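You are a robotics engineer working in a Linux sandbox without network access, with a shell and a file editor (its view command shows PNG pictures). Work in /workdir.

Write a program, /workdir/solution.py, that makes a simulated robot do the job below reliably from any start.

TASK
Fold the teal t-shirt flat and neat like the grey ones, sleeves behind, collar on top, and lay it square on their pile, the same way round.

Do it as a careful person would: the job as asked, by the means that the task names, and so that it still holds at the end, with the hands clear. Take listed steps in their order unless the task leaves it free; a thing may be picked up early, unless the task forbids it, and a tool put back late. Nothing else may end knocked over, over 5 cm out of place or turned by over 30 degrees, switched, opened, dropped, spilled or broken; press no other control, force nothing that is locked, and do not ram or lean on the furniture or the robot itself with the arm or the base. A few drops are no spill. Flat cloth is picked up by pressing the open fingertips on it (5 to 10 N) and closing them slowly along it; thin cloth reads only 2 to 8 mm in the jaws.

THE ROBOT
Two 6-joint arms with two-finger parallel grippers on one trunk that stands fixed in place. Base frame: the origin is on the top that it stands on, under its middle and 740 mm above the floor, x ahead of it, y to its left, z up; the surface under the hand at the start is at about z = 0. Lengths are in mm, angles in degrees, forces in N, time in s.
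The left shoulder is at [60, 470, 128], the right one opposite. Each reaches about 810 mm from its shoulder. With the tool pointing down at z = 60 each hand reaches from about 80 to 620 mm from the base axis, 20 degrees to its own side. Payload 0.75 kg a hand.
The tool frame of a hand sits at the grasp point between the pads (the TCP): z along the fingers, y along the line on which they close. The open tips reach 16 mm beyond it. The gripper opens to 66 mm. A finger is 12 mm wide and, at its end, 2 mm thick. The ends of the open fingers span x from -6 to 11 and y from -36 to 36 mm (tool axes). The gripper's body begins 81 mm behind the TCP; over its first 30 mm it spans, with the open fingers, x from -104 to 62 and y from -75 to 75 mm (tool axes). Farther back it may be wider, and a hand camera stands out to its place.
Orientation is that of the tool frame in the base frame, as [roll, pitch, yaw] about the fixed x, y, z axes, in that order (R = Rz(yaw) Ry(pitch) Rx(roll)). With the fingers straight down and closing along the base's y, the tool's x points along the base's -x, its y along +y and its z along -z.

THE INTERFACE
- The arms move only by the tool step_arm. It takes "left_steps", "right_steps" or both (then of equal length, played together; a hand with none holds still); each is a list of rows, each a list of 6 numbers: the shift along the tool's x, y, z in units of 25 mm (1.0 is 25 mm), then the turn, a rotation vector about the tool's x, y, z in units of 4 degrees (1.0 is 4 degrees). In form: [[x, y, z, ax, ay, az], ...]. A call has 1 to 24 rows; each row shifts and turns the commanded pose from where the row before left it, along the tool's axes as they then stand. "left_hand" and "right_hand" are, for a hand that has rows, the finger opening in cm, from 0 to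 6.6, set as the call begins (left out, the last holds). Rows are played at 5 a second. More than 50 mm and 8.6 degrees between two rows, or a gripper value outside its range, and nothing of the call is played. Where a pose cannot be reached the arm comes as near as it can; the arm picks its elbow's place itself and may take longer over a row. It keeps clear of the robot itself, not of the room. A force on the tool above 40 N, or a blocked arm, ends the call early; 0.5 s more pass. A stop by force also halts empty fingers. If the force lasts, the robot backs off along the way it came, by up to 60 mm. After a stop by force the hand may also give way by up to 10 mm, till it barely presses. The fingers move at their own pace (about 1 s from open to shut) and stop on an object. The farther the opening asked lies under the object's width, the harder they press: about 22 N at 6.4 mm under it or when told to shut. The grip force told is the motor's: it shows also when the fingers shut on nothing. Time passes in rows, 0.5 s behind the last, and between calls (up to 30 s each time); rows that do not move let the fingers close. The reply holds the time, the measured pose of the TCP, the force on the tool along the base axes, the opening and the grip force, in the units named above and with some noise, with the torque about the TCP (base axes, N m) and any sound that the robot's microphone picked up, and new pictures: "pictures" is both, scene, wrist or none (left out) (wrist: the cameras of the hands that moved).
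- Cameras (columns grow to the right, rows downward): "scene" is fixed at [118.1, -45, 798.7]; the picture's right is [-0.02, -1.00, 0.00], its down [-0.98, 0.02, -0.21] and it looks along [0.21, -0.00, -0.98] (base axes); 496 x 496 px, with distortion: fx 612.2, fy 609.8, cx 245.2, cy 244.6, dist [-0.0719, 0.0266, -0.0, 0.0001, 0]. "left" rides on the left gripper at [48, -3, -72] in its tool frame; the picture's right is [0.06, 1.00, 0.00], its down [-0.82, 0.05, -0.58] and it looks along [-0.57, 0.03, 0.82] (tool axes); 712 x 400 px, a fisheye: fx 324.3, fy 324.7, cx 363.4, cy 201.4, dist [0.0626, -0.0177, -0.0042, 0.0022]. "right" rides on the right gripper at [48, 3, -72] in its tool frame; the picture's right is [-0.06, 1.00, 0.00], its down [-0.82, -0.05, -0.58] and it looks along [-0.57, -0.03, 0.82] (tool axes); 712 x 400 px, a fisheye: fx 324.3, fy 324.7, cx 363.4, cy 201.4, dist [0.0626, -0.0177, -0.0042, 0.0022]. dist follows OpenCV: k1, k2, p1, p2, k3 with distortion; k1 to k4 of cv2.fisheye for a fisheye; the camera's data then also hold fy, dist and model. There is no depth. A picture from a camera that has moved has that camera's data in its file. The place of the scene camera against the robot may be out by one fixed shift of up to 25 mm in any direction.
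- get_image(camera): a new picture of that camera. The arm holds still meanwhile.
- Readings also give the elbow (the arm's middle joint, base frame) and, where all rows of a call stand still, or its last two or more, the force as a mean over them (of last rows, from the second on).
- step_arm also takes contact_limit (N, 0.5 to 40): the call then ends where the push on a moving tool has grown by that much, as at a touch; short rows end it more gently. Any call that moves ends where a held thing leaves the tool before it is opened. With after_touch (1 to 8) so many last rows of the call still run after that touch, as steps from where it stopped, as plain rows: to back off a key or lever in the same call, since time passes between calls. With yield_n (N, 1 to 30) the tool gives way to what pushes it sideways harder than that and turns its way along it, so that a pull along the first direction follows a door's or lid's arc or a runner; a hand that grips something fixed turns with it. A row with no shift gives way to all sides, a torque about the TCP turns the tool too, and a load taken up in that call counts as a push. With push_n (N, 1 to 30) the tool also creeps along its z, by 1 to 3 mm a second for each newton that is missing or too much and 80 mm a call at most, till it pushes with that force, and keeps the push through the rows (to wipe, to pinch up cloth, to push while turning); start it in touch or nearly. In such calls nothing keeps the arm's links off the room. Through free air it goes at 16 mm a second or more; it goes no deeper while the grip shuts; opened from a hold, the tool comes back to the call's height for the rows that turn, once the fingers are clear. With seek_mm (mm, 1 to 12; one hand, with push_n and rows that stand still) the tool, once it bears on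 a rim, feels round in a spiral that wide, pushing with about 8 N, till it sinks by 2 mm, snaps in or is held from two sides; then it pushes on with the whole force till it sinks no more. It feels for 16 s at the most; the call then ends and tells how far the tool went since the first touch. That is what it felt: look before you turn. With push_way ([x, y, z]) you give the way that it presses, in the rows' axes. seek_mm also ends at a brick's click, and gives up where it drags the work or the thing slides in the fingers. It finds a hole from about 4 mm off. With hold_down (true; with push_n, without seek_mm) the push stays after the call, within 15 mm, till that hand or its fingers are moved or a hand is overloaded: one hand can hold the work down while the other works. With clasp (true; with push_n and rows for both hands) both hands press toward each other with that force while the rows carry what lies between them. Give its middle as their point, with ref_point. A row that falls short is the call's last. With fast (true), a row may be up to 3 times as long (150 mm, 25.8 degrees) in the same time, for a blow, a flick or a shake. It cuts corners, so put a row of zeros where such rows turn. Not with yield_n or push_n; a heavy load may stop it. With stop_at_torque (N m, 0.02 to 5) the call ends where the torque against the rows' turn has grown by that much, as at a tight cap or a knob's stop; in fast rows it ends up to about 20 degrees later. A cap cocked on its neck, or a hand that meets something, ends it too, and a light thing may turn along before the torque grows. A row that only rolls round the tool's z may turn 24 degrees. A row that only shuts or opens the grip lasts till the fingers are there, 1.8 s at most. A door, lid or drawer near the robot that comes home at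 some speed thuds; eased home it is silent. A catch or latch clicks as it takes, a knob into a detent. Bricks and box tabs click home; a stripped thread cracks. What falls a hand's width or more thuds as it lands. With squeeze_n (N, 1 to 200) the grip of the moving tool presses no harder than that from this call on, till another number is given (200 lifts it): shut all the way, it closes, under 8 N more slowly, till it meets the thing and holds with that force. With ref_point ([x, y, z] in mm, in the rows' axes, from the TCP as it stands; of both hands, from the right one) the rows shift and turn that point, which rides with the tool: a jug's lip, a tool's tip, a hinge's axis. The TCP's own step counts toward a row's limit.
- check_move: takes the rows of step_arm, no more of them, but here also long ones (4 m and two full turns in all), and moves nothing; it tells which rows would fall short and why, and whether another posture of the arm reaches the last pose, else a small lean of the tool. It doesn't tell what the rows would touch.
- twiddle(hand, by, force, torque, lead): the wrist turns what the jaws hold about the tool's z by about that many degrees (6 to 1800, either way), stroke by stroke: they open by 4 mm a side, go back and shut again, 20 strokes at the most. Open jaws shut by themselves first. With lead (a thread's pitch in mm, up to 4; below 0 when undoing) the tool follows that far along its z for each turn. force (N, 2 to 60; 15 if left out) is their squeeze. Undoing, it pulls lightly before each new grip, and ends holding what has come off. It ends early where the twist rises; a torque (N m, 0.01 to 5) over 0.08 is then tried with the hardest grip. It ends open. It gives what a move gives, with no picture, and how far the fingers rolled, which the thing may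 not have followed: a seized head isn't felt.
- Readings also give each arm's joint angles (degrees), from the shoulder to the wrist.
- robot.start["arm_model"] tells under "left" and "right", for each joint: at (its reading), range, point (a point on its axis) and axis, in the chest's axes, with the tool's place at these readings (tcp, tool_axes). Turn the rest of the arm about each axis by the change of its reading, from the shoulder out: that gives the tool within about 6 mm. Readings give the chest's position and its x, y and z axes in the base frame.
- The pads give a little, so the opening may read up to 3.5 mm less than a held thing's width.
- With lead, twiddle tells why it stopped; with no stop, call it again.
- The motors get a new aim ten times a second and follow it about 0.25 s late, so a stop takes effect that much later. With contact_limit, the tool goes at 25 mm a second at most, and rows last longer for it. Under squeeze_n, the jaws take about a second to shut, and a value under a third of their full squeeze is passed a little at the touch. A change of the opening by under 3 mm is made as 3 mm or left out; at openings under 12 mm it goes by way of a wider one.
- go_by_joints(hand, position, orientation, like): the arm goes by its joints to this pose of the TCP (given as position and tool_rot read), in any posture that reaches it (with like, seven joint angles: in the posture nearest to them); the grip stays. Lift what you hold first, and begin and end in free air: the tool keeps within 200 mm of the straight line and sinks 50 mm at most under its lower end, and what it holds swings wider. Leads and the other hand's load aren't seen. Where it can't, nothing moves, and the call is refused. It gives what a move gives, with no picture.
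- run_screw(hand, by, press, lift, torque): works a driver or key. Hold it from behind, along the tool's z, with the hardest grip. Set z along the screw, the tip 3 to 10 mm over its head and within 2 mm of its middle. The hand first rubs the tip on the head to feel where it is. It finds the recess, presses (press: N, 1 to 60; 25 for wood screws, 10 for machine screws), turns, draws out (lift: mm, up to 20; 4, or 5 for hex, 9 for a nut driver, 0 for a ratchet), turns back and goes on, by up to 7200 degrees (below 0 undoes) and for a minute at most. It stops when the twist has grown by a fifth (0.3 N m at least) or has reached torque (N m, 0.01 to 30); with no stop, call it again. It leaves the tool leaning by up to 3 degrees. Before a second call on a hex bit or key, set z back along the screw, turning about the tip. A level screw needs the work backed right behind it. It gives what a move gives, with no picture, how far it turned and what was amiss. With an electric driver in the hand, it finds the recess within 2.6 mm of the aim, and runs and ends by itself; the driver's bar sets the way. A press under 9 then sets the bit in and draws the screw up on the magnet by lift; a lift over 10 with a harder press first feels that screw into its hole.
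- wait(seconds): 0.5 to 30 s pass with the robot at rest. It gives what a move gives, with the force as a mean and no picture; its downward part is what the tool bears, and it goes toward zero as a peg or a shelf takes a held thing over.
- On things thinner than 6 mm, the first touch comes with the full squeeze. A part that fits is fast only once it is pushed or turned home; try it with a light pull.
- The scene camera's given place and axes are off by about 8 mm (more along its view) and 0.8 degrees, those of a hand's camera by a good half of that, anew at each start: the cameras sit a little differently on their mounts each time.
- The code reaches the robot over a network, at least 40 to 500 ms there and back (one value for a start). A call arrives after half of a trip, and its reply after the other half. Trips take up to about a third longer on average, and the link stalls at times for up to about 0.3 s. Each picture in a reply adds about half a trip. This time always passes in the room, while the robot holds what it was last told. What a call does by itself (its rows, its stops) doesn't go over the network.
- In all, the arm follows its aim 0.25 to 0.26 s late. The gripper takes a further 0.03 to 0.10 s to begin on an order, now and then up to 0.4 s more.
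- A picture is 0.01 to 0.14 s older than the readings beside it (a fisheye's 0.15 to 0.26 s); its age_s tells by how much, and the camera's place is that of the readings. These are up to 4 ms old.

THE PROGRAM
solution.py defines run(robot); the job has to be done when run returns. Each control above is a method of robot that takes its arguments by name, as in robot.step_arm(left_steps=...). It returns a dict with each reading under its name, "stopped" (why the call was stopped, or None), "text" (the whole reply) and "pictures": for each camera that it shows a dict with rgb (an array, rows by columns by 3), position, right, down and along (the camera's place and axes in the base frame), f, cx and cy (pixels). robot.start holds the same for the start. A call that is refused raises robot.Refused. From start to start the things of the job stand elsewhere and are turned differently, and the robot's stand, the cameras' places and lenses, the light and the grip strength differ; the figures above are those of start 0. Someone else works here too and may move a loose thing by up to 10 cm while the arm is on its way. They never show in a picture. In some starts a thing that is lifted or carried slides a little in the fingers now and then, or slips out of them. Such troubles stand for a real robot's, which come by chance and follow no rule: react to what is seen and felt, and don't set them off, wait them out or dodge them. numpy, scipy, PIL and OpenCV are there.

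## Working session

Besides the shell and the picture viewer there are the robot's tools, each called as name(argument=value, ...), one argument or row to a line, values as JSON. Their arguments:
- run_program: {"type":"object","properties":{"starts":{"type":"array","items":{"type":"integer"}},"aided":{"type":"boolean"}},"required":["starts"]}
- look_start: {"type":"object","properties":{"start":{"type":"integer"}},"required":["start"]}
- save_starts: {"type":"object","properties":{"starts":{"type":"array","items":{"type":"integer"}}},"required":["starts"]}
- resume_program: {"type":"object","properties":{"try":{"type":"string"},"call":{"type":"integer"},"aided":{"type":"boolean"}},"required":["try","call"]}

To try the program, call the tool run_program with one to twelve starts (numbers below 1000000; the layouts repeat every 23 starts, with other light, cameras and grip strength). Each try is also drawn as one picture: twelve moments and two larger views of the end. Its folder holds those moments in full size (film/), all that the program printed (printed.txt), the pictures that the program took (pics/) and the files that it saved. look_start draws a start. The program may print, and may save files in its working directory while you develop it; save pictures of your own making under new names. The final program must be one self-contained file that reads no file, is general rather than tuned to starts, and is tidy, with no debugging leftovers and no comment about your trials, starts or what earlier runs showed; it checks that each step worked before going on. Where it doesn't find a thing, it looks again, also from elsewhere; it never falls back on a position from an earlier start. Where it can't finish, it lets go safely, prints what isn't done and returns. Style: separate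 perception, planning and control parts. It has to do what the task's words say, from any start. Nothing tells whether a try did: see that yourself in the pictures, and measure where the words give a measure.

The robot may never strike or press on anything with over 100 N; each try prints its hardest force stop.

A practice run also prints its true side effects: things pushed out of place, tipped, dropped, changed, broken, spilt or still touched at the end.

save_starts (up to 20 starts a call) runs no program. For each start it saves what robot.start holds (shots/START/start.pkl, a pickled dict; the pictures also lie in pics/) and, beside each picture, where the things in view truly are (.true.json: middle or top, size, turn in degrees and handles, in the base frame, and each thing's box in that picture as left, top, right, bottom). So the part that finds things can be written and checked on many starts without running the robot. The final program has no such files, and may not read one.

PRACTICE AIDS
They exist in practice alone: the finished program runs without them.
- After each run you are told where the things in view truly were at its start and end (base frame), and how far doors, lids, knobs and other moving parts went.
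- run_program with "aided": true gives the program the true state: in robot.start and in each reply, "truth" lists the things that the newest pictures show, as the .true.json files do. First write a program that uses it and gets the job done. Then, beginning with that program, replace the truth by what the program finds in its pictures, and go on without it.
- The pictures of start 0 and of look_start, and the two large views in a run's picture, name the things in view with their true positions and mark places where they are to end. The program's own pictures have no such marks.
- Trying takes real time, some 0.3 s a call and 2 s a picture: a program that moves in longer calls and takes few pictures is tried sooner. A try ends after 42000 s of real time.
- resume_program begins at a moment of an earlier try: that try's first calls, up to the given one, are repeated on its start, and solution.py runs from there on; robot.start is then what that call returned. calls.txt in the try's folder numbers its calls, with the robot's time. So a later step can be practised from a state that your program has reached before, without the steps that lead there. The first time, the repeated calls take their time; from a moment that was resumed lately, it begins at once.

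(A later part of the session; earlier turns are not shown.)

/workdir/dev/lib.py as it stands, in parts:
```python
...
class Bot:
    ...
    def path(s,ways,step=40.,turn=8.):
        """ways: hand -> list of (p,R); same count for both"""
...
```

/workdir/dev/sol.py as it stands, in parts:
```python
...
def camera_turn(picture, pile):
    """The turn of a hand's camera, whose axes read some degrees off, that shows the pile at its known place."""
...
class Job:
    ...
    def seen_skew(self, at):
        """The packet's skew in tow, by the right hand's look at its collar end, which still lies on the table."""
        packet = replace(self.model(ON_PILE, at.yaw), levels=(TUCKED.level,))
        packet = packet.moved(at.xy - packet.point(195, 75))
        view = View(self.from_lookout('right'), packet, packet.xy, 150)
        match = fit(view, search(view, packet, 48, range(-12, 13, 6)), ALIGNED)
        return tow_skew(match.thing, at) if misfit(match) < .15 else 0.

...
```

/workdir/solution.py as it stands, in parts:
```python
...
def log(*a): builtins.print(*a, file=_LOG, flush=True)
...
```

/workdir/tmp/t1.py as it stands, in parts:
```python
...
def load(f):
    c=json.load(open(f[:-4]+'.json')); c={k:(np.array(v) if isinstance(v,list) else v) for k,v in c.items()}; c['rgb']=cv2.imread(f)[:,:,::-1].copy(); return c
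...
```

run_program(
  starts=[185,187,189,192,193,194,196,198,202,204,206,207],
  aided=true,
)

```text
start 185: the program ran to its end; ended at 164 s after 100 calls; force stops 0; side effects: none; picture: runs/058_start185/film.png
truly, at the start (base frame, mm): teal t-shirt middle [304.0, -76.0, 2.0], its own corners (two of the hem, then the upper outer ends) [[555.0, -270.0, 2.0], [572.0, 95.0, 3.0], [190.0, 204.0, 3.0], [165.0, -344.0, 3.0]], the middle of its top edge [80.0, -65.0, 2.0], 100% lying open; folded grey t-shirt middle [430.0, 408.0, 31.0], turned 91.0 degrees; folded grey t-shirt middle [422.0, 403.0, 10.0], turned 89.0 degrees
truly, at the end (base frame, mm): teal t-shirt middle [440.0, 411.0, 54.0], its own corners (two of the hem, then the upper outer ends) [[378.0, 374.0, 59.0], [372.0, 421.0, 50.0], [391.0, 360.0, 55.0], [408.0, 476.0, 55.0]], the middle of its top edge [321.0, 411.0, 49.0], 26% lying open; folded grey t-shirt middle [430.0, 408.0, 31.0], turned 91.0 degrees; folded grey t-shirt middle [422.0, 403.0, 10.0], turned 89.0 degrees
The shirt is folded and lies on the pile.

start 187: the program ran to its end; ended at 190 s after 106 calls; force stops 0; side effects: none; picture: runs/058_start187/film.png
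truly, at the start (base frame, mm): teal t-shirt middle [334.0, -75.0, 2.0], its own corners (two of the hem, then the upper outer ends) [[620.0, -213.0, 2.0], [561.0, 147.0, 3.0], [165.0, 176.0, 3.0], [253.0, -366.0, 3.0]], the middle of its top edge [113.0, -111.0, 2.0], 100% lying open; folded grey t-shirt middle [430.0, 408.0, 31.0], turned 91.0 degrees; folded grey t-shirt middle [422.0, 403.0, 10.0], turned 89.0 degrees
truly, at the end (base frame, mm): teal t-shirt middle [434.0, 407.0, 54.0], its own corners (two of the hem, then the upper outer ends) [[313.0, 382.0, 52.0], [333.0, 444.0, 59.0], [393.0, 357.0, 51.0], [392.0, 452.0, 55.0]], the middle of its top edge [319.0, 411.0, 53.0], 26% lying open; folded grey t-shirt middle [431.0, 408.0, 31.0], turned 91.0 degrees; folded grey t-shirt middle [422.0, 403.0, 10.0], turned 89.0 degrees
The shirt is folded and lies on the pile.

start 189: the program ran to its end; ended at 174 s after 106 calls; force stops 0; side effects: none; picture: runs/058_start189/film.png
truly, at the start (base frame, mm): teal t-shirt middle [343.0, -106.0, 2.0], its own corners (two of the hem, then the upper outer ends) [[628.0, -247.0, 2.0], [572.0, 113.0, 3.0], [176.0, 145.0, 3.0], [260.0, -397.0, 3.0]], the middle of its top edge [122.0, -141.0, 2.0], 100% lying open; folded grey t-shirt middle [430.0, 358.0, 31.0], turned 91.0 degrees; folded grey t-shirt middle [422.0, 353.0, 10.0], turned 89.0 degrees
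truly, at the end (base frame, mm): teal t-shirt middle [444.0, 356.0, 54.0], its own corners (two of the hem, then the upper outer ends) [[403.0, 323.0, 53.0], [329.0, 367.0, 50.0], [392.0, 319.0, 62.0], [396.0, 400.0, 55.0]], the middle of its top edge [325.0, 361.0, 51.0], 27% lying open; folded grey t-shirt middle [431.0, 358.0, 31.0], turned 91.0 degrees; folded grey t-shirt middle [422.0, 353.0, 10.0], turned 89.0 degrees
The shirt is folded and lies on the pile.

start 192: the program ran to its end; ended at 168 s after 96 calls; force stops 0; side effects: none; picture: runs/058_start192/film.png
truly, at the start (base frame, mm): teal t-shirt middle [293.0, -80.0, 2.0], its own corners (two of the hem, then the upper outer ends) [[580.0, -216.0, 2.0], [519.0, 143.0, 3.0], [122.0, 170.0, 3.0], [214.0, -371.0, 3.0]], the middle of its top edge [72.0, -117.0, 2.0], 100% lying open; folded grey t-shirt middle [430.0, 408.0, 31.0], turned 91.0 degrees; folded grey t-shirt middle [422.0, 403.0, 10.0], turned 89.0 degrees
truly, at the end (base frame, mm): teal t-shirt middle [449.0, 412.0, 56.0], its own corners (two of the hem, then the upper outer ends) [[443.0, 382.0, 54.0], [367.0, 441.0, 51.0], [415.0, 362.0, 62.0], [409.0, 461.0, 58.0]], the middle of its top edge [331.0, 414.0, 54.0], 26% lying open; folded grey t-shirt middle [431.0, 408.0, 31.0], turned 91.0 degrees; folded grey t-shirt middle [422.0, 403.0, 10.0], turned 89.0 degrees
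The shirt is folded and lies on the pile.

start 193: the program ran to its end; ended at 174 s after 98 calls; force stops 0; side effects: none; picture: runs/058_start193/film.png
truly, at the start (base frame, mm): teal t-shirt middle [307.0, -28.0, 2.0], its own corners (two of the hem, then the upper outer ends) [[571.0, -204.0, 2.0], [562.0, 161.0, 3.0], [173.0, 243.0, 3.0], [187.0, -306.0, 3.0]], the middle of its top edge [83.0, -34.0, 2.0], 100% lying open; folded grey t-shirt middle [430.0, 458.0, 31.0], turned 91.0 degrees; folded grey t-shirt middle [422.0, 453.0, 10.0], turned 89.0 degrees
truly, at the end (base frame, mm): teal t-shirt middle [433.0, 458.0, 53.0], its own corners (two of the hem, then the upper outer ends) [[385.0, 430.0, 52.0], [319.0, 494.0, 52.0], [385.0, 426.0, 61.0], [385.0, 509.0, 55.0]], the middle of its top edge [315.0, 458.0, 50.0], 28% lying open; folded grey t-shirt middle [431.0, 458.0, 31.0], turned 91.0 degrees; folded grey t-shirt middle [422.0, 453.0, 10.0], turned 89.0 degrees
The shirt is folded and lies on the pile.

start 194: the program ran to its end; ended at 179 s after 107 calls; force stops 0; side effects: none; picture: runs/058_start194/film.png
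truly, at the start (base frame, mm): teal t-shirt middle [296.0, -45.0, 2.0], its own corners (two of the hem, then the upper outer ends) [[599.0, -139.0, 2.0], [488.0, 208.0, 3.0], [92.0, 178.0, 2.0], [260.0, -345.0, 3.0]], the middle of its top edge [83.0, -113.0, 2.0], 100% lying open; folded grey t-shirt middle [430.0, 408.0, 31.0], turned 91.0 degrees; folded grey t-shirt middle [422.0, 403.0, 10.0], turned 89.0 degrees
truly, at the end (base frame, mm): teal t-shirt middle [445.0, 421.0, 56.0], its own corners (two of the hem, then the upper outer ends) [[404.0, 394.0, 50.0], [377.0, 483.0, 64.0], [382.0, 400.0, 63.0], [392.0, 469.0, 66.0]], the middle of its top edge [325.0, 409.0, 39.0], 28% lying open; folded grey t-shirt middle [448.0, 424.0, 31.0], turned 86.0 degrees; folded grey t-shirt middle [423.0, 405.0, 10.0], turned 88.0 degrees
The shirt is folded and lies on the pile.

start 196: the program ran to its end; ended at 204 s after 119 calls; force stops 0; side effects: none; picture: runs/058_start196/film.png
truly, at the start (base frame, mm): teal t-shirt middle [334.0, -126.0, 2.0], its own corners (two of the hem, then the upper outer ends) [[613.0, -277.0, 2.0], [571.0, 85.0, 3.0], [177.0, 132.0, 3.0], [240.0, -413.0, 3.0]], the middle of its top edge [111.0, -152.0, 2.0], 100% lying open; folded grey t-shirt middle [430.0, 358.0, 31.0], turned 91.0 degrees; folded grey t-shirt middle [422.0, 353.0, 10.0], turned 89.0 degrees
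truly, at the end (base frame, mm): teal t-shirt middle [241.0, -114.0, 9.0], its own corners (two of the hem, then the upper outer ends) [[252.0, -30.0, 7.0], [195.0, -20.0, 14.0], [317.0, -223.0, 1.0], [204.0, -232.0, 5.0]], the middle of its top edge [264.0, -313.0, 2.0], 39% lying open; folded grey t-shirt middle [430.0, 358.0, 31.0], turned 91.0 degrees; folded grey t-shirt middle [422.0, 353.0, 10.0], turned 89.0 degrees
Not done: the pile of grey shirts is not found.

start 198: the program ran to its end; ended at 190 s after 106 calls; force stops 0; side effects: none; picture: runs/058_start198/film.png
truly, at the start (base frame, mm): teal t-shirt middle [342.0, -54.0, 2.0], its own corners (two of the hem, then the upper outer ends) [[622.0, -204.0, 2.0], [578.0, 158.0, 3.0], [183.0, 203.0, 2.0], [249.0, -342.0, 3.0]], the middle of its top edge [120.0, -81.0, 2.0], 100% lying open; folded grey t-shirt middle [430.0, 358.0, 31.0], turned 91.0 degrees; folded grey t-shirt middle [422.0, 353.0, 10.0], turned 89.0 degrees
truly, at the end (base frame, mm): teal t-shirt middle [444.0, 359.0, 54.0], its own corners (two of the hem, then the upper outer ends) [[337.0, 338.0, 49.0], [325.0, 390.0, 51.0], [416.0, 308.0, 52.0], [380.0, 387.0, 53.0]], the middle of its top edge [325.0, 356.0, 48.0], 28% lying open; folded grey t-shirt middle [430.0, 358.0, 31.0], turned 91.0 degrees; folded grey t-shirt middle [422.0, 353.0, 10.0], turned 89.0 degrees
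The shirt is folded and lies on the pile.

start 202: the program ran to its end; ended at 177 s after 104 calls; force stops 0; side effects: none; picture: runs/058_start202/film.png
truly, at the start (base frame, mm): teal t-shirt middle [316.0, -45.0, 2.0], its own corners (two of the hem, then the upper outer ends) [[591.0, -203.0, 2.0], [558.0, 160.0, 3.0], [165.0, 217.0, 3.0], [215.0, -330.0, 3.0]], the middle of its top edge [93.0, -65.0, 2.0], 100% lying open; folded grey t-shirt middle [430.0, 408.0, 31.0], turned 91.0 degrees; folded grey t-shirt middle [422.0, 403.0, 10.0], turned 89.0 degrees
truly, at the end (base frame, mm): teal t-shirt middle [440.0, 404.0, 55.0], its own corners (two of the hem, then the upper outer ends) [[410.0, 407.0, 55.0], [329.0, 428.0, 49.0], [398.0, 351.0, 64.0], [385.0, 448.0, 56.0]], the middle of its top edge [319.0, 407.0, 44.0], 27% lying open; folded grey t-shirt middle [431.0, 408.0, 31.0], turned 91.0 degrees; folded grey t-shirt middle [422.0, 403.0, 10.0], turned 89.0 degrees
The shirt is folded and lies on the pile.

start 204: the program ran to its end; ended at 194 s after 114 calls; force stops 0; side effects: none; picture: runs/058_start204/film.png
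truly, at the start (base frame, mm): teal t-shirt middle [310.0, -43.0, 2.0], its own corners (two of the hem, then the upper outer ends) [[591.0, -191.0, 2.0], [544.0, 171.0, 3.0], [149.0, 213.0, 3.0], [220.0, -332.0, 3.0]], the middle of its top edge [88.0, -72.0, 2.0], 100% lying open; folded grey t-shirt middle [380.0, 408.0, 31.0], turned 91.0 degrees; folded grey t-shirt middle [372.0, 403.0, 10.0], turned 89.0 degrees
truly, at the end (base frame, mm): teal t-shirt middle [399.0, 397.0, 54.0], its own corners (two of the hem, then the upper outer ends) [[287.0, 363.0, 48.0], [310.0, 415.0, 55.0], [350.0, 354.0, 51.0], [357.0, 448.0, 62.0]], the middle of its top edge [279.0, 400.0, 45.0], 27% lying open; folded grey t-shirt middle [387.0, 411.0, 31.0], turned 91.0 degrees; folded grey t-shirt middle [372.0, 404.0, 10.0], turned 89.0 degrees
The shirt is folded and lies on the pile.

start 206: the program ran to its end; ended at 186 s after 106 calls; force stops 0; side effects: none; picture: runs/058_start206/film.png
truly, at the start (base frame, mm): teal t-shirt middle [294.0, 77.0, 2.0], its own corners (two of the hem, then the upper outer ends) [[582.0, -57.0, 2.0], [518.0, 302.0, 3.0], [121.0, 325.0, 3.0], [217.0, -215.0, 3.0]], the middle of its top edge [74.0, 38.0, 2.0], 100% lying open; folded grey t-shirt middle [430.0, 508.0, 31.0], turned 91.0 degrees; folded grey t-shirt middle [422.0, 503.0, 10.0], turned 89.0 degrees
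truly, at the end (base frame, mm): teal t-shirt middle [448.0, 513.0, 54.0], its own corners (two of the hem, then the upper outer ends) [[409.0, 481.0, 58.0], [330.0, 516.0, 52.0], [401.0, 462.0, 64.0], [406.0, 574.0, 55.0]], the middle of its top edge [331.0, 513.0, 55.0], 26% lying open; folded grey t-shirt middle [431.0, 508.0, 31.0], turned 91.0 degrees; folded grey t-shirt middle [422.0, 503.0, 10.0], turned 89.0 degrees
The shirt is folded and lies on the pile.

start 207: the program ran to its end; ended at 191 s after 112 calls; force stops 0; side effects: none; picture: runs/058_start207/film.png
truly, at the start (base frame, mm): teal t-shirt middle [317.0, -9.0, 2.0], its own corners (two of the hem, then the upper outer ends) [[592.0, -167.0, 2.0], [559.0, 196.0, 3.0], [166.0, 253.0, 3.0], [216.0, -294.0, 3.0]], the middle of its top edge [94.0, -29.0, 2.0], 100% lying open; folded grey t-shirt middle [430.0, 408.0, 31.0], turned 91.0 degrees; folded grey t-shirt middle [422.0, 403.0, 10.0], turned 89.0 degrees
truly, at the end (base frame, mm): teal t-shirt middle [439.0, 402.0, 54.0], its own corners (two of the hem, then the upper outer ends) [[404.0, 375.0, 51.0], [325.0, 437.0, 48.0], [402.0, 356.0, 57.0], [385.0, 452.0, 54.0]], the middle of its top edge [313.0, 407.0, 42.0], 28% lying open; folded grey t-shirt middle [431.0, 408.0, 31.0], turned 91.0 degrees; folded grey t-shirt middle [422.0, 403.0, 10.0], turned 89.0 degrees
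The shirt is folded and lies on the pile.
```

```bash
cd /workdir && cp dev/sol_055.py solution.py; cat > dev/keep.py <<'E'
import sys,glob,pickle,json,cv2,os,shutil
for d in glob.glob(f'/workdir/runs/{sys.argv[1]}_*'):
    k='/workdir/keep/'+os.path.basename(d); os.makedirs(k,exist_ok=True); F=sorted(glob.glob(d+'/pics/*.png'))
    pickle.dump({f.split('/')[-1][:-4]:(json.load(open(f[:-4]+'.json')),cv2.imread(f)) for f in F[:6]+F[-17:]},open(k+'/p.pkl','wb'))
    if os.path.exists(d+'/log.txt'): shutil.copy(d+'/log.txt',k)
E
python3 dev/keep.py 058; python3 dev/ev2.py 058; for d in runs/058_*; do echo ${d: -3} $(grep -B1 SKEW $d/log.txt | grep -o "mis=.*\|SKEW.*") $(grep OFFSET $d/log.txt) $(grep -o "PILE.*" $d/log.txt | head -1); done
```

```text
058    185 near  -5 far  16 left   4 right   3 253x223 turn  1 | near  112 -111 far  102  -97 | drag  0 ok
058    187 near   3 far   8 left   2 right   9 253x226 turn  1 | near  110 -115 far  101  -97 | drag  1 ok
058    189 near  -3 far  24 left   6 right  11 254x234 turn  3 | near  114 -119 far  108 -107 | drag  1 ok
058    193 near   5 far   7 left   9 right   5 255x230 turn  0 | near  117 -113 far  108 -109 | drag  1 ok
058    194 near   9 far   6 left   0 right  18 259x234 turn  0 | near  108 -126 far  105 -116 | drag 24 ok
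058    198 near  -1 far  24 left  13 right  17 261x236 turn  3 | near  110 -125 far  118 -112 | drag  0 ok
058    204 near  -5 far  15 left  -6 right  15 253x224 turn  1 | near  101 -123 far   93 -118 | drag  7 ok
058    206 near -10 far  25 left  11 right  -2 252x225 turn  3 | near  119 -101 far  108  -92 | drag  1 ok
mean [  -1.   16.    5.   10.  255.  229.    2.  111. -117.  105. -106.] 
sd   [6. 8. 6. 7. 3. 5. 1. 5. 8. 7. 9.]
185 mis=0.015 SKEW -3.8 OFFSET 9 neck [-102. -7.] yaw 3.0 PILE [420.7, 393.3] -1.0
187 mis=0.012 SKEW 0.9 OFFSET 3 neck [-107. -4.] yaw 1.9 PILE [421.1, 397.1] 0.9
189 mis=0.006 SKEW -4.6 OFFSET 11 neck [-99. 4.] yaw 0.6 PILE [419.0, 348.6] -0.1
192 mis=0.005 SKEW -0.5 OFFSET 22 neck [-88. 0.] yaw 2.2 PILE [425.1, 407.0] -0.7
193 mis=0.011 SKEW 3.4 OFFSET 10 neck [-109. 2.] yaw -2.7 PILE [424.1, 447.4] -0.4
194 mis=0.043 SKEW 2.6 OFFSET 8 neck [-116. -8.] yaw -0.9 PILE [428.5, 400.1] -0.5
196
198 mis=0.004 SKEW -1.1 OFFSET 23 neck [-95. -5.] yaw 4.3 PILE [421.5, 358.8] -2.0
202 mis=0.006 SKEW 1.3 OFFSET 10 neck [-105. -6.] yaw 2.4 PILE [419.5, 400.5] -0.5
204 mis=0.002 SKEW -6.0 OFFSET 12 neck [-98. -9.] yaw -0.4 PILE [370.2, 391.3] -1.4
206 mis=0.009 SKEW -0.7 OFFSET 17 neck [-93. 4.] yaw 0.6 PILE [420.1, 503.0] -0.4
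207 mis=0.007 SKEW 1.1 OFFSET 7 neck [-106. -3.] yaw -1.1 PILE [418.0, 403.2] -0.7
```

View /workdir/tmp/o.png

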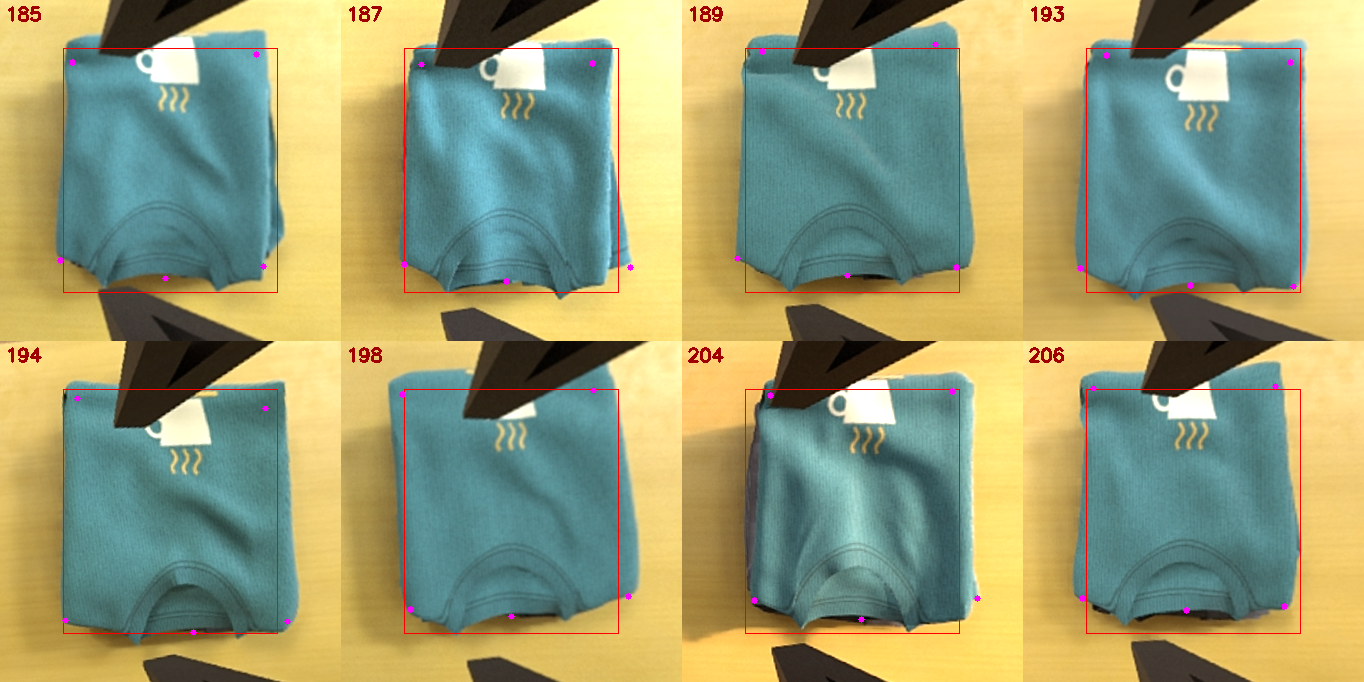

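```bash
cd /workdir; ls runs/058_start196/pics | wc -l; sed -n '/pile_from_above/,$p' keep/058_start196/log.txt | grep -v TRUTH | cut -c1-260 | head -70; ls runs/058_start196/*.jpg | tail -40
```

```text
90
[66] pile_from_above/look 7 t=115.8 rt=1317 | l [409 527 301] F=[-3  2 -2] gap=66.1 gf=0.0 sl=-0.4 M=-0.11
[67] hand_picture/picture get_image t=None rt=1318
    FIT 29 Pile xy=[430. 352.] yaw=-0.4 sizes=[] spill=0 lack=310 area=50083 mis=0.006
[68] pile_from_above/look 4 t=117.9 rt=1320 | l [418 440 301] F=[-4  1 -3] gap=66.1 gf=0.0 sl=-0.5 M=-0.08
[69] hand_picture/picture get_image t=None rt=1321
    FIT 30 Pile xy=[428. 353.] yaw=0.5 sizes=[] spill=0 lack=212 area=48625 mis=0.004
[70] by_its_corners/look 8 t=120.7 rt=1323 | l [332 445  93] F=[1 0 2] gap=66.1 gf=0.1 sl=-19.6 M=0.11
[71] hand_picture/picture get_image t=None rt=1324
    FIT 31 Pile xy=[430. 351.] yaw=1.3 sizes=[] spill=198 lack=0 area=8467 mis=0.024
    NEAR left tip at uv=[-97.  97.] expected [-95.  93.]
[72] by_its_corners/look 7 t=123.2 rt=1326 | l [535 444  88] F=[-7  0  0] gap=66.1 gf=0.1 sl=-20.1 M=-0.07
[73] hand_picture/picture get_image t=None rt=1327
    FIT 32 Pile xy=[423. 348.] yaw=0.3 sizes=[] spill=295 lack=16 area=13466 mis=0.023
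    NEAR left tip at uv=[112.  96.] expected [106.  91.]
[74] by_its_corners/rise 3 t=124.8 rt=1328 | l [538 444 158] F=[7 0 1] gap=66.1 gf=0.1 sl=-7.6 M=0.09
[75] find_pile/look 20 t=129.6 rt=1332 | l [415 433 298] F=[4 0 2] gap=66.1 gf=0.0 sl=-1.3 M=-0.09 | r [282 157 263] F=[-2 -5 -2] gap=65.7 gf=0.2 sl=0.5 M=0.10
[76] hand_picture/picture get_image t=None rt=1333
[77] hand_picture/picture get_image t=None rt=1334
    FIT 33 Pile xy=[426. 357.] yaw=0.5 sizes=[] spill=0 lack=601 area=50150 mis=0.012
    FIT 34 Pile xy=[423. 348.] yaw=-1.2 sizes=[] spill=0 lack=488 area=50188 mis=0.010
    FIT 35 Pile xy=[423. 349.] yaw=-0.0 sizes=[] spill=0 lack=457 area=50371 mis=0.009
    FIT 36 Pile xy=[501. 358.] yaw=7.7 sizes=[] spill=14450 lack=5324 area=27898 mis=0.709
    FIT 37 Pile xy=[410. 351.] yaw=-4.1 sizes=[] spill=5936 lack=12670 area=40160 mis=0.463
    FIT 38 Pile xy=[416. 340.] yaw=-3.1 sizes=[] spill=7700 lack=10719 area=37796 mis=0.487
[78] fold/find_pile 18 t=134.9 rt=1338 | l [259 403 205] F=[ 3 -1  1] gap=66.1 gf=0.1 sl=-0.4 M=0.02 | r [ 216 -469  308] F=[1 0 2] gap=65.7 gf=0.1 sl=0.4 M=-0.12
[79] pile_from_above/look 7 t=137.0 rt=1339 | l [405 525 302] F=[-3  0 -3] gap=66.1 gf=0.1 sl=-0.6 M=-0.16
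[80] hand_picture/picture get_image t=None rt=1341
    FIT 39 Pile xy=[430. 352.] yaw=-0.5 sizes=[] spill=0 lack=241 area=49475 mis=0.005
[81] pile_from_above/look 4 t=139.0 rt=1342 | l [417 438 302] F=[-4  2 -4] gap=66.1 gf=0.1 sl=-0.7 M=-0.13
[82] hand_picture/picture get_image t=None rt=1343
    FIT 40 Pile xy=[426. 353.] yaw=1.2 sizes=[] spill=0 lack=209 area=48359 mis=0.004
[83] by_its_corners/look 8 t=141.8 rt=1345 | l [329 442  92] F=[ 0 -1  2] gap=66.1 gf=0.1 sl=-19.5 M=0.09
[84] hand_picture/picture get_image t=None rt=1346
    FIT 41 Pile xy=[430. 351.] yaw=2.5 sizes=[] spill=236 lack=0 area=8644 mis=0.027
    NEAR left tip at uv=[-97.  95.] expected [-96.  90.]
[85] by_its_corners/look 7 t=144.4 rt=1348 | l [534 446  89] F=[-7  0 -1] gap=66.1 gf=0.1 sl=-20.1 M=-0.07
[86] hand_picture/picture get_image t=None rt=1349
    FIT 42 Pile xy=[424. 347.] yaw=2.5 sizes=[] spill=238 lack=74 area=13460 mis=0.023
    NEAR left tip at uv=[114.  95.] expected [108.  90.]
[87] by_its_corners/rise 3 t=146.1 rt=1351 | l [537 446 157] F=[ 8 -1  2] gap=66.1 gf=0.1 sl=-8.1 M=0.06
[88] find_pile/look 21 t=151.0 rt=1354 | l [414 435 297] F=[ 4 -1  1] gap=66.1 gf=0.1 sl=-1.6 M=-0.08 | r [283 159 263] F=[-2 -6 -1] gap=65.7 gf=0.1 sl=0.9 M=0.12
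[89] hand_picture/picture get_image t=None rt=1355
[90] hand_picture/picture get_image t=None rt=1357
    FIT 43 Pile xy=[427. 357.] yaw=0.6 sizes=[] spill=0 lack=544 area=49653 mis=0.011
    FIT 44 Pile xy=[422. 349.] yaw=0.4 sizes=[] spill=0 lack=558 area=49756 mis=0.011
    FIT 45 Pile xy=[422. 349.] yaw=1.2 sizes=[] spill=0 lack=540 area=49804 mis=0.011
    FIT 46 Pile xy=[501. 359.] yaw=8.6 sizes=[] spill=14389 lack=5155 area=27227 mis=0.718
    FIT 47 Pile xy=[408. 348.] yaw=-4.6 sizes=[] spill=5965 lack=11952 area=39172 mis=0.457
    FIT 48 Pile xy=[418. 342.] yaw=0.1 sizes=[] spill=7776 lack=10816 area=37217 mis=0.500
[91] fold/find_pile 18 t=156.4 rt=1361 | l [259 403 203] F=[3 0 1] gap=66.1 gf=0.1 sl=-0.5 M=-0.01 | r [ 219 -470  308] F=[2 1 2] gap=65.7 gf=0.0 sl=0.3 M=-0.11
[92] pile_from_above/look 10 t=159.2 rt=1363 | l [369 725 300] F=[-4 -2 -3] gap=66.1 gf=0.1 sl=-0.4 M=-0.03
[93] hand_picture/picture get_image t=None rt=1364
    FIT 49 Pile xy=[432. 367.] yaw=-90.2 sizes=[] spill=0 lack=148 area=44759 mis=0.003
[94] pile_from_above/look 9 t=162.2 rt=1367 | l [418 453 304] F=[-3  1 -2] gap=66.1 gf=0.1 sl=-0.7 M=-0.09
    GREY [422.0, 353.0, 10.0] 89.0
    GREY [430.0, 358.0, 31.0] 91.0
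[95] hand_picture/picture get_image t=None rt=1368
    FIT 50 Pile xy=[429. 352.] yaw=-0.1 sizes=[] spill=0 lack=189 area=48688 mis=0.004
[96] by_its_corners/look 8 t=165.1 rt=1370 | l [334 444  92] F=[0 1 2] gap=66.1 gf=0.0 sl=-19.7 M=0.10
[97] hand_picture/picture get_image t=None rt=1371
    FIT 51 Pile xy=[431. 351.] yaw=1.4 sizes=[] spill=243 lack=0 area=8865 mis=0.028
    NEAR left tip at uv=[-95.  96.] expected [-95.  91.]
[98] by_its_corners/look 7 t=167.5 rt=1373 | l [534 442  87] F=[-6  0 -1] gap=66.1 gf=0.0 sl=-20.0 M=-0.07
[99] hand_picture/picture get_image t=None rt=1374
    FIT 52 Pile xy=[424. 348.] yaw=2.2 sizes=[] spill=209 lack=63 area=13979 mis=0.020
    NEAR left tip at uv=[113.  90.] expected [105.  89.]
[100] by_its_corners/rise 3 t=169.3 rt=1375 | l [538 444 155] F=[ 7 -1  0] gap=66.1 gf=0.1 sl=-7.8 M=0.12
[101] find_pile/look 21 t=174.2 rt=1379 | l [413 435 297] F=[ 3 -1  0] gap=66.1 gf=0.0 sl=-1.5 M=-0.08 | r [285 157 263] F=[-2 -5 -1] gap=65.7 gf=0.1 sl=0.7 M=0.11
[102] hand_picture/picture get_image t=None rt=1380
[103] hand_picture/picture get_image t=None rt=1381
runs/058_start196/fit029_067_pile_from_above.jpg
runs/058_start196/fit030_069_pile_from_above.jpg
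runs/058_start196/fit031_071_close_look.jpg
runs/058_start196/fit032_073_close_look.jpg
runs/058_start196/fit033_077_camera_turn.jpg
runs/058_start196/fit034_077_camera_turn.jpg
runs/058_start196/fit035_077_camera_turn.jpg
runs/058_start196/fit036_077_camera_turn.jpg
runs/058_start196/fit037_077_camera_turn.jpg
runs/058_start196/fit038_077_camera_turn.jpg
runs/058_start196/fit039_080_pile_from_above.jpg
runs/058_start196/fit040_082_pile_from_above.jpg
runs/058_start196/fit041_084_close_look.jpg
runs/058_start196/fit042_086_close_look.jpg
runs/058_start196/fit043_090_camera_turn.jpg
runs/058_start196/fit044_090_camera_turn.jpg
runs/058_start196/fit045_090_camera_turn.jpg
runs/058_start196/fit046_090_camera_turn.jpg
runs/058_start196/fit047_090_camera_turn.jpg
runs/058_start196/fit048_090_camera_turn.jpg
runs/058_start196/fit049_093_pile_from_above.jpg
runs/058_start196/fit050_095_pile_from_above.jpg
runs/058_start196/fit051_097_close_look.jpg
runs/058_start196/fit052_099_close_look.jpg
runs/058_start196/fit053_103_camera_turn.jpg
runs/058_start196/fit054_103_camera_turn.jpg
runs/058_start196/fit055_103_camera_turn.jpg
runs/058_start196/fit056_103_camera_turn.jpg
runs/058_start196/fit057_103_camera_turn.jpg
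runs/058_start196/fit058_103_camera_turn.jpg
runs/058_start196/fit059_106_pile_from_above.jpg
runs/058_start196/fit060_108_pile_from_above.jpg
runs/058_start196/fit061_110_close_look.jpg
runs/058_start196/fit062_112_close_look.jpg
runs/058_start196/fit063_116_camera_turn.jpg
runs/058_start196/fit064_116_camera_turn.jpg
runs/058_start196/fit065_116_camera_turn.jpg
runs/058_start196/fit066_116_camera_turn.jpg
runs/058_start196/fit067_116_camera_turn.jpg
runs/058_start196/fit068_116_camera_turn.jpg
```

```bash
cd /workdir && python3 - <<'E'
import cv2,glob,numpy as np
d='runs/058_start196/'
a=cv2.imread(d+'pics/077_right.png'); b=[cv2.resize(cv2.imread(glob.glob(d+f'fit0{k}*')[0]),(400,400)) for k in (36,38)]
top=np.hstack([a]+b); I=[]
for r in sorted(glob.glob('runs/058_*')):
    F=sorted(glob.glob(r+'/fit*camera_turn.jpg')); G=glob.glob(r+'/fit*seen_skew.jpg')+F
    I.append(np.vstack([cv2.resize(cv2.imread(f),(252,252)) for f in (F[5],G[0])]))
cv2.imwrite('tmp/a.png',np.vstack([top,np.hstack(I[:6]),np.hstack(I[6:])]))
E
for d in keep/058_*; do echo ${d: -3} $(grep -B3 -m1 "fold/find_pile" $d/log.txt | grep -o "mis=.*"); done
```

```text
185 mis=0.001 mis=0.005 mis=0.005
187 mis=0.017 mis=0.005 mis=0.004
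189 mis=0.008 mis=0.007 mis=0.007
192 mis=0.012 mis=0.008 mis=0.009
193 mis=0.007 mis=0.010 mis=0.010
194 mis=0.013 mis=0.005 mis=0.005
196 mis=0.709 mis=0.463 mis=0.487
198 mis=0.013 mis=0.006 mis=0.007
202 mis=0.005 mis=0.007 mis=0.006
204 mis=0.004 mis=0.007 mis=0.006
206 mis=0.013 mis=0.007 mis=0.007
207 mis=0.003 mis=0.005 mis=0.004[ WARN:0@0.007] global loadsave.cpp:275 findDecoder imread_('runs/058_start196/pics/077_right.png'): can't open/read file: check file path/integrity
Traceback (most recent call last):
  File "<stdin>", line 4, in <module>
ValueError: all the input arrays must have same number of dimensions, but the array at index 0 has 1 dimension(s) and the array at index 1 has 3 dimension(s)
```

View /workdir/tmp/a.png

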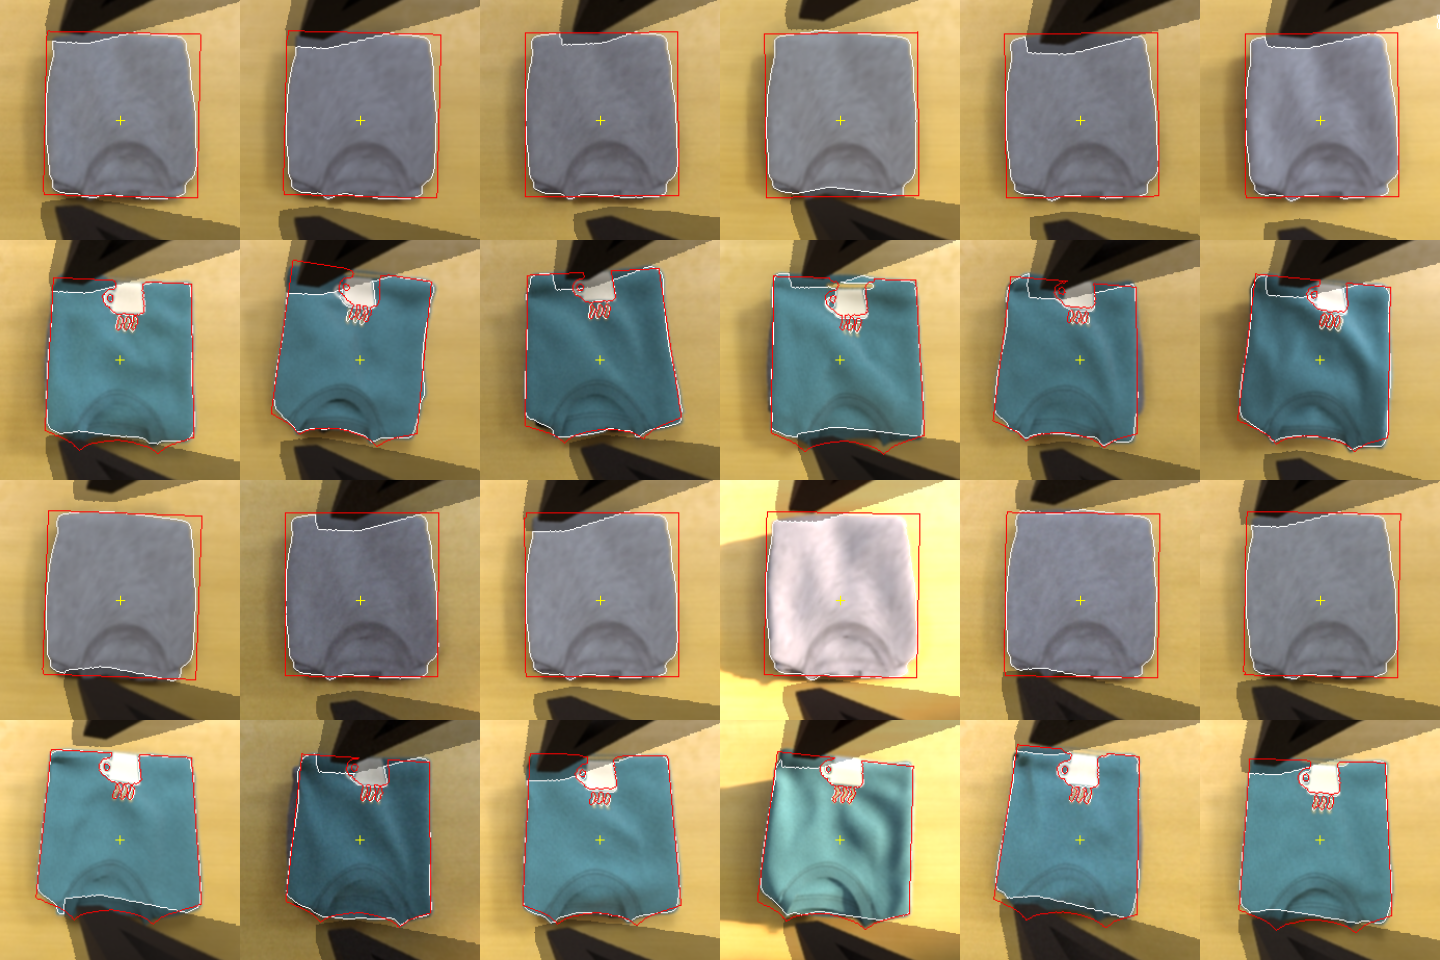

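```bash
cd /workdir && python3 - <<'E'
import cv2,glob,numpy as np
d='runs/058_start196/'
a=cv2.imread(sorted(glob.glob(d+'pics/*_right.png'))[-1]); b=[cv2.resize(cv2.imread(glob.glob(d+f'fit0{k}*')[0]),(400,400)) for k in (36,38)]
top=np.hstack([a]+b); I=[]
for r in sorted(glob.glob('runs/058_*')):
    F=sorted(glob.glob(r+'/fit*camera_turn.jpg')); G=glob.glob(r+'/fit*seen_skew.jpg')+F
    I.append(np.vstack([cv2.resize(cv2.imread(f),(252,252)) for f in (F[5],G[0])]))
cv2.imwrite('tmp/a.png',np.vstack([top,np.hstack(I[:6]),np.hstack(I[6:])]))
E
```

```text
(no output)
```

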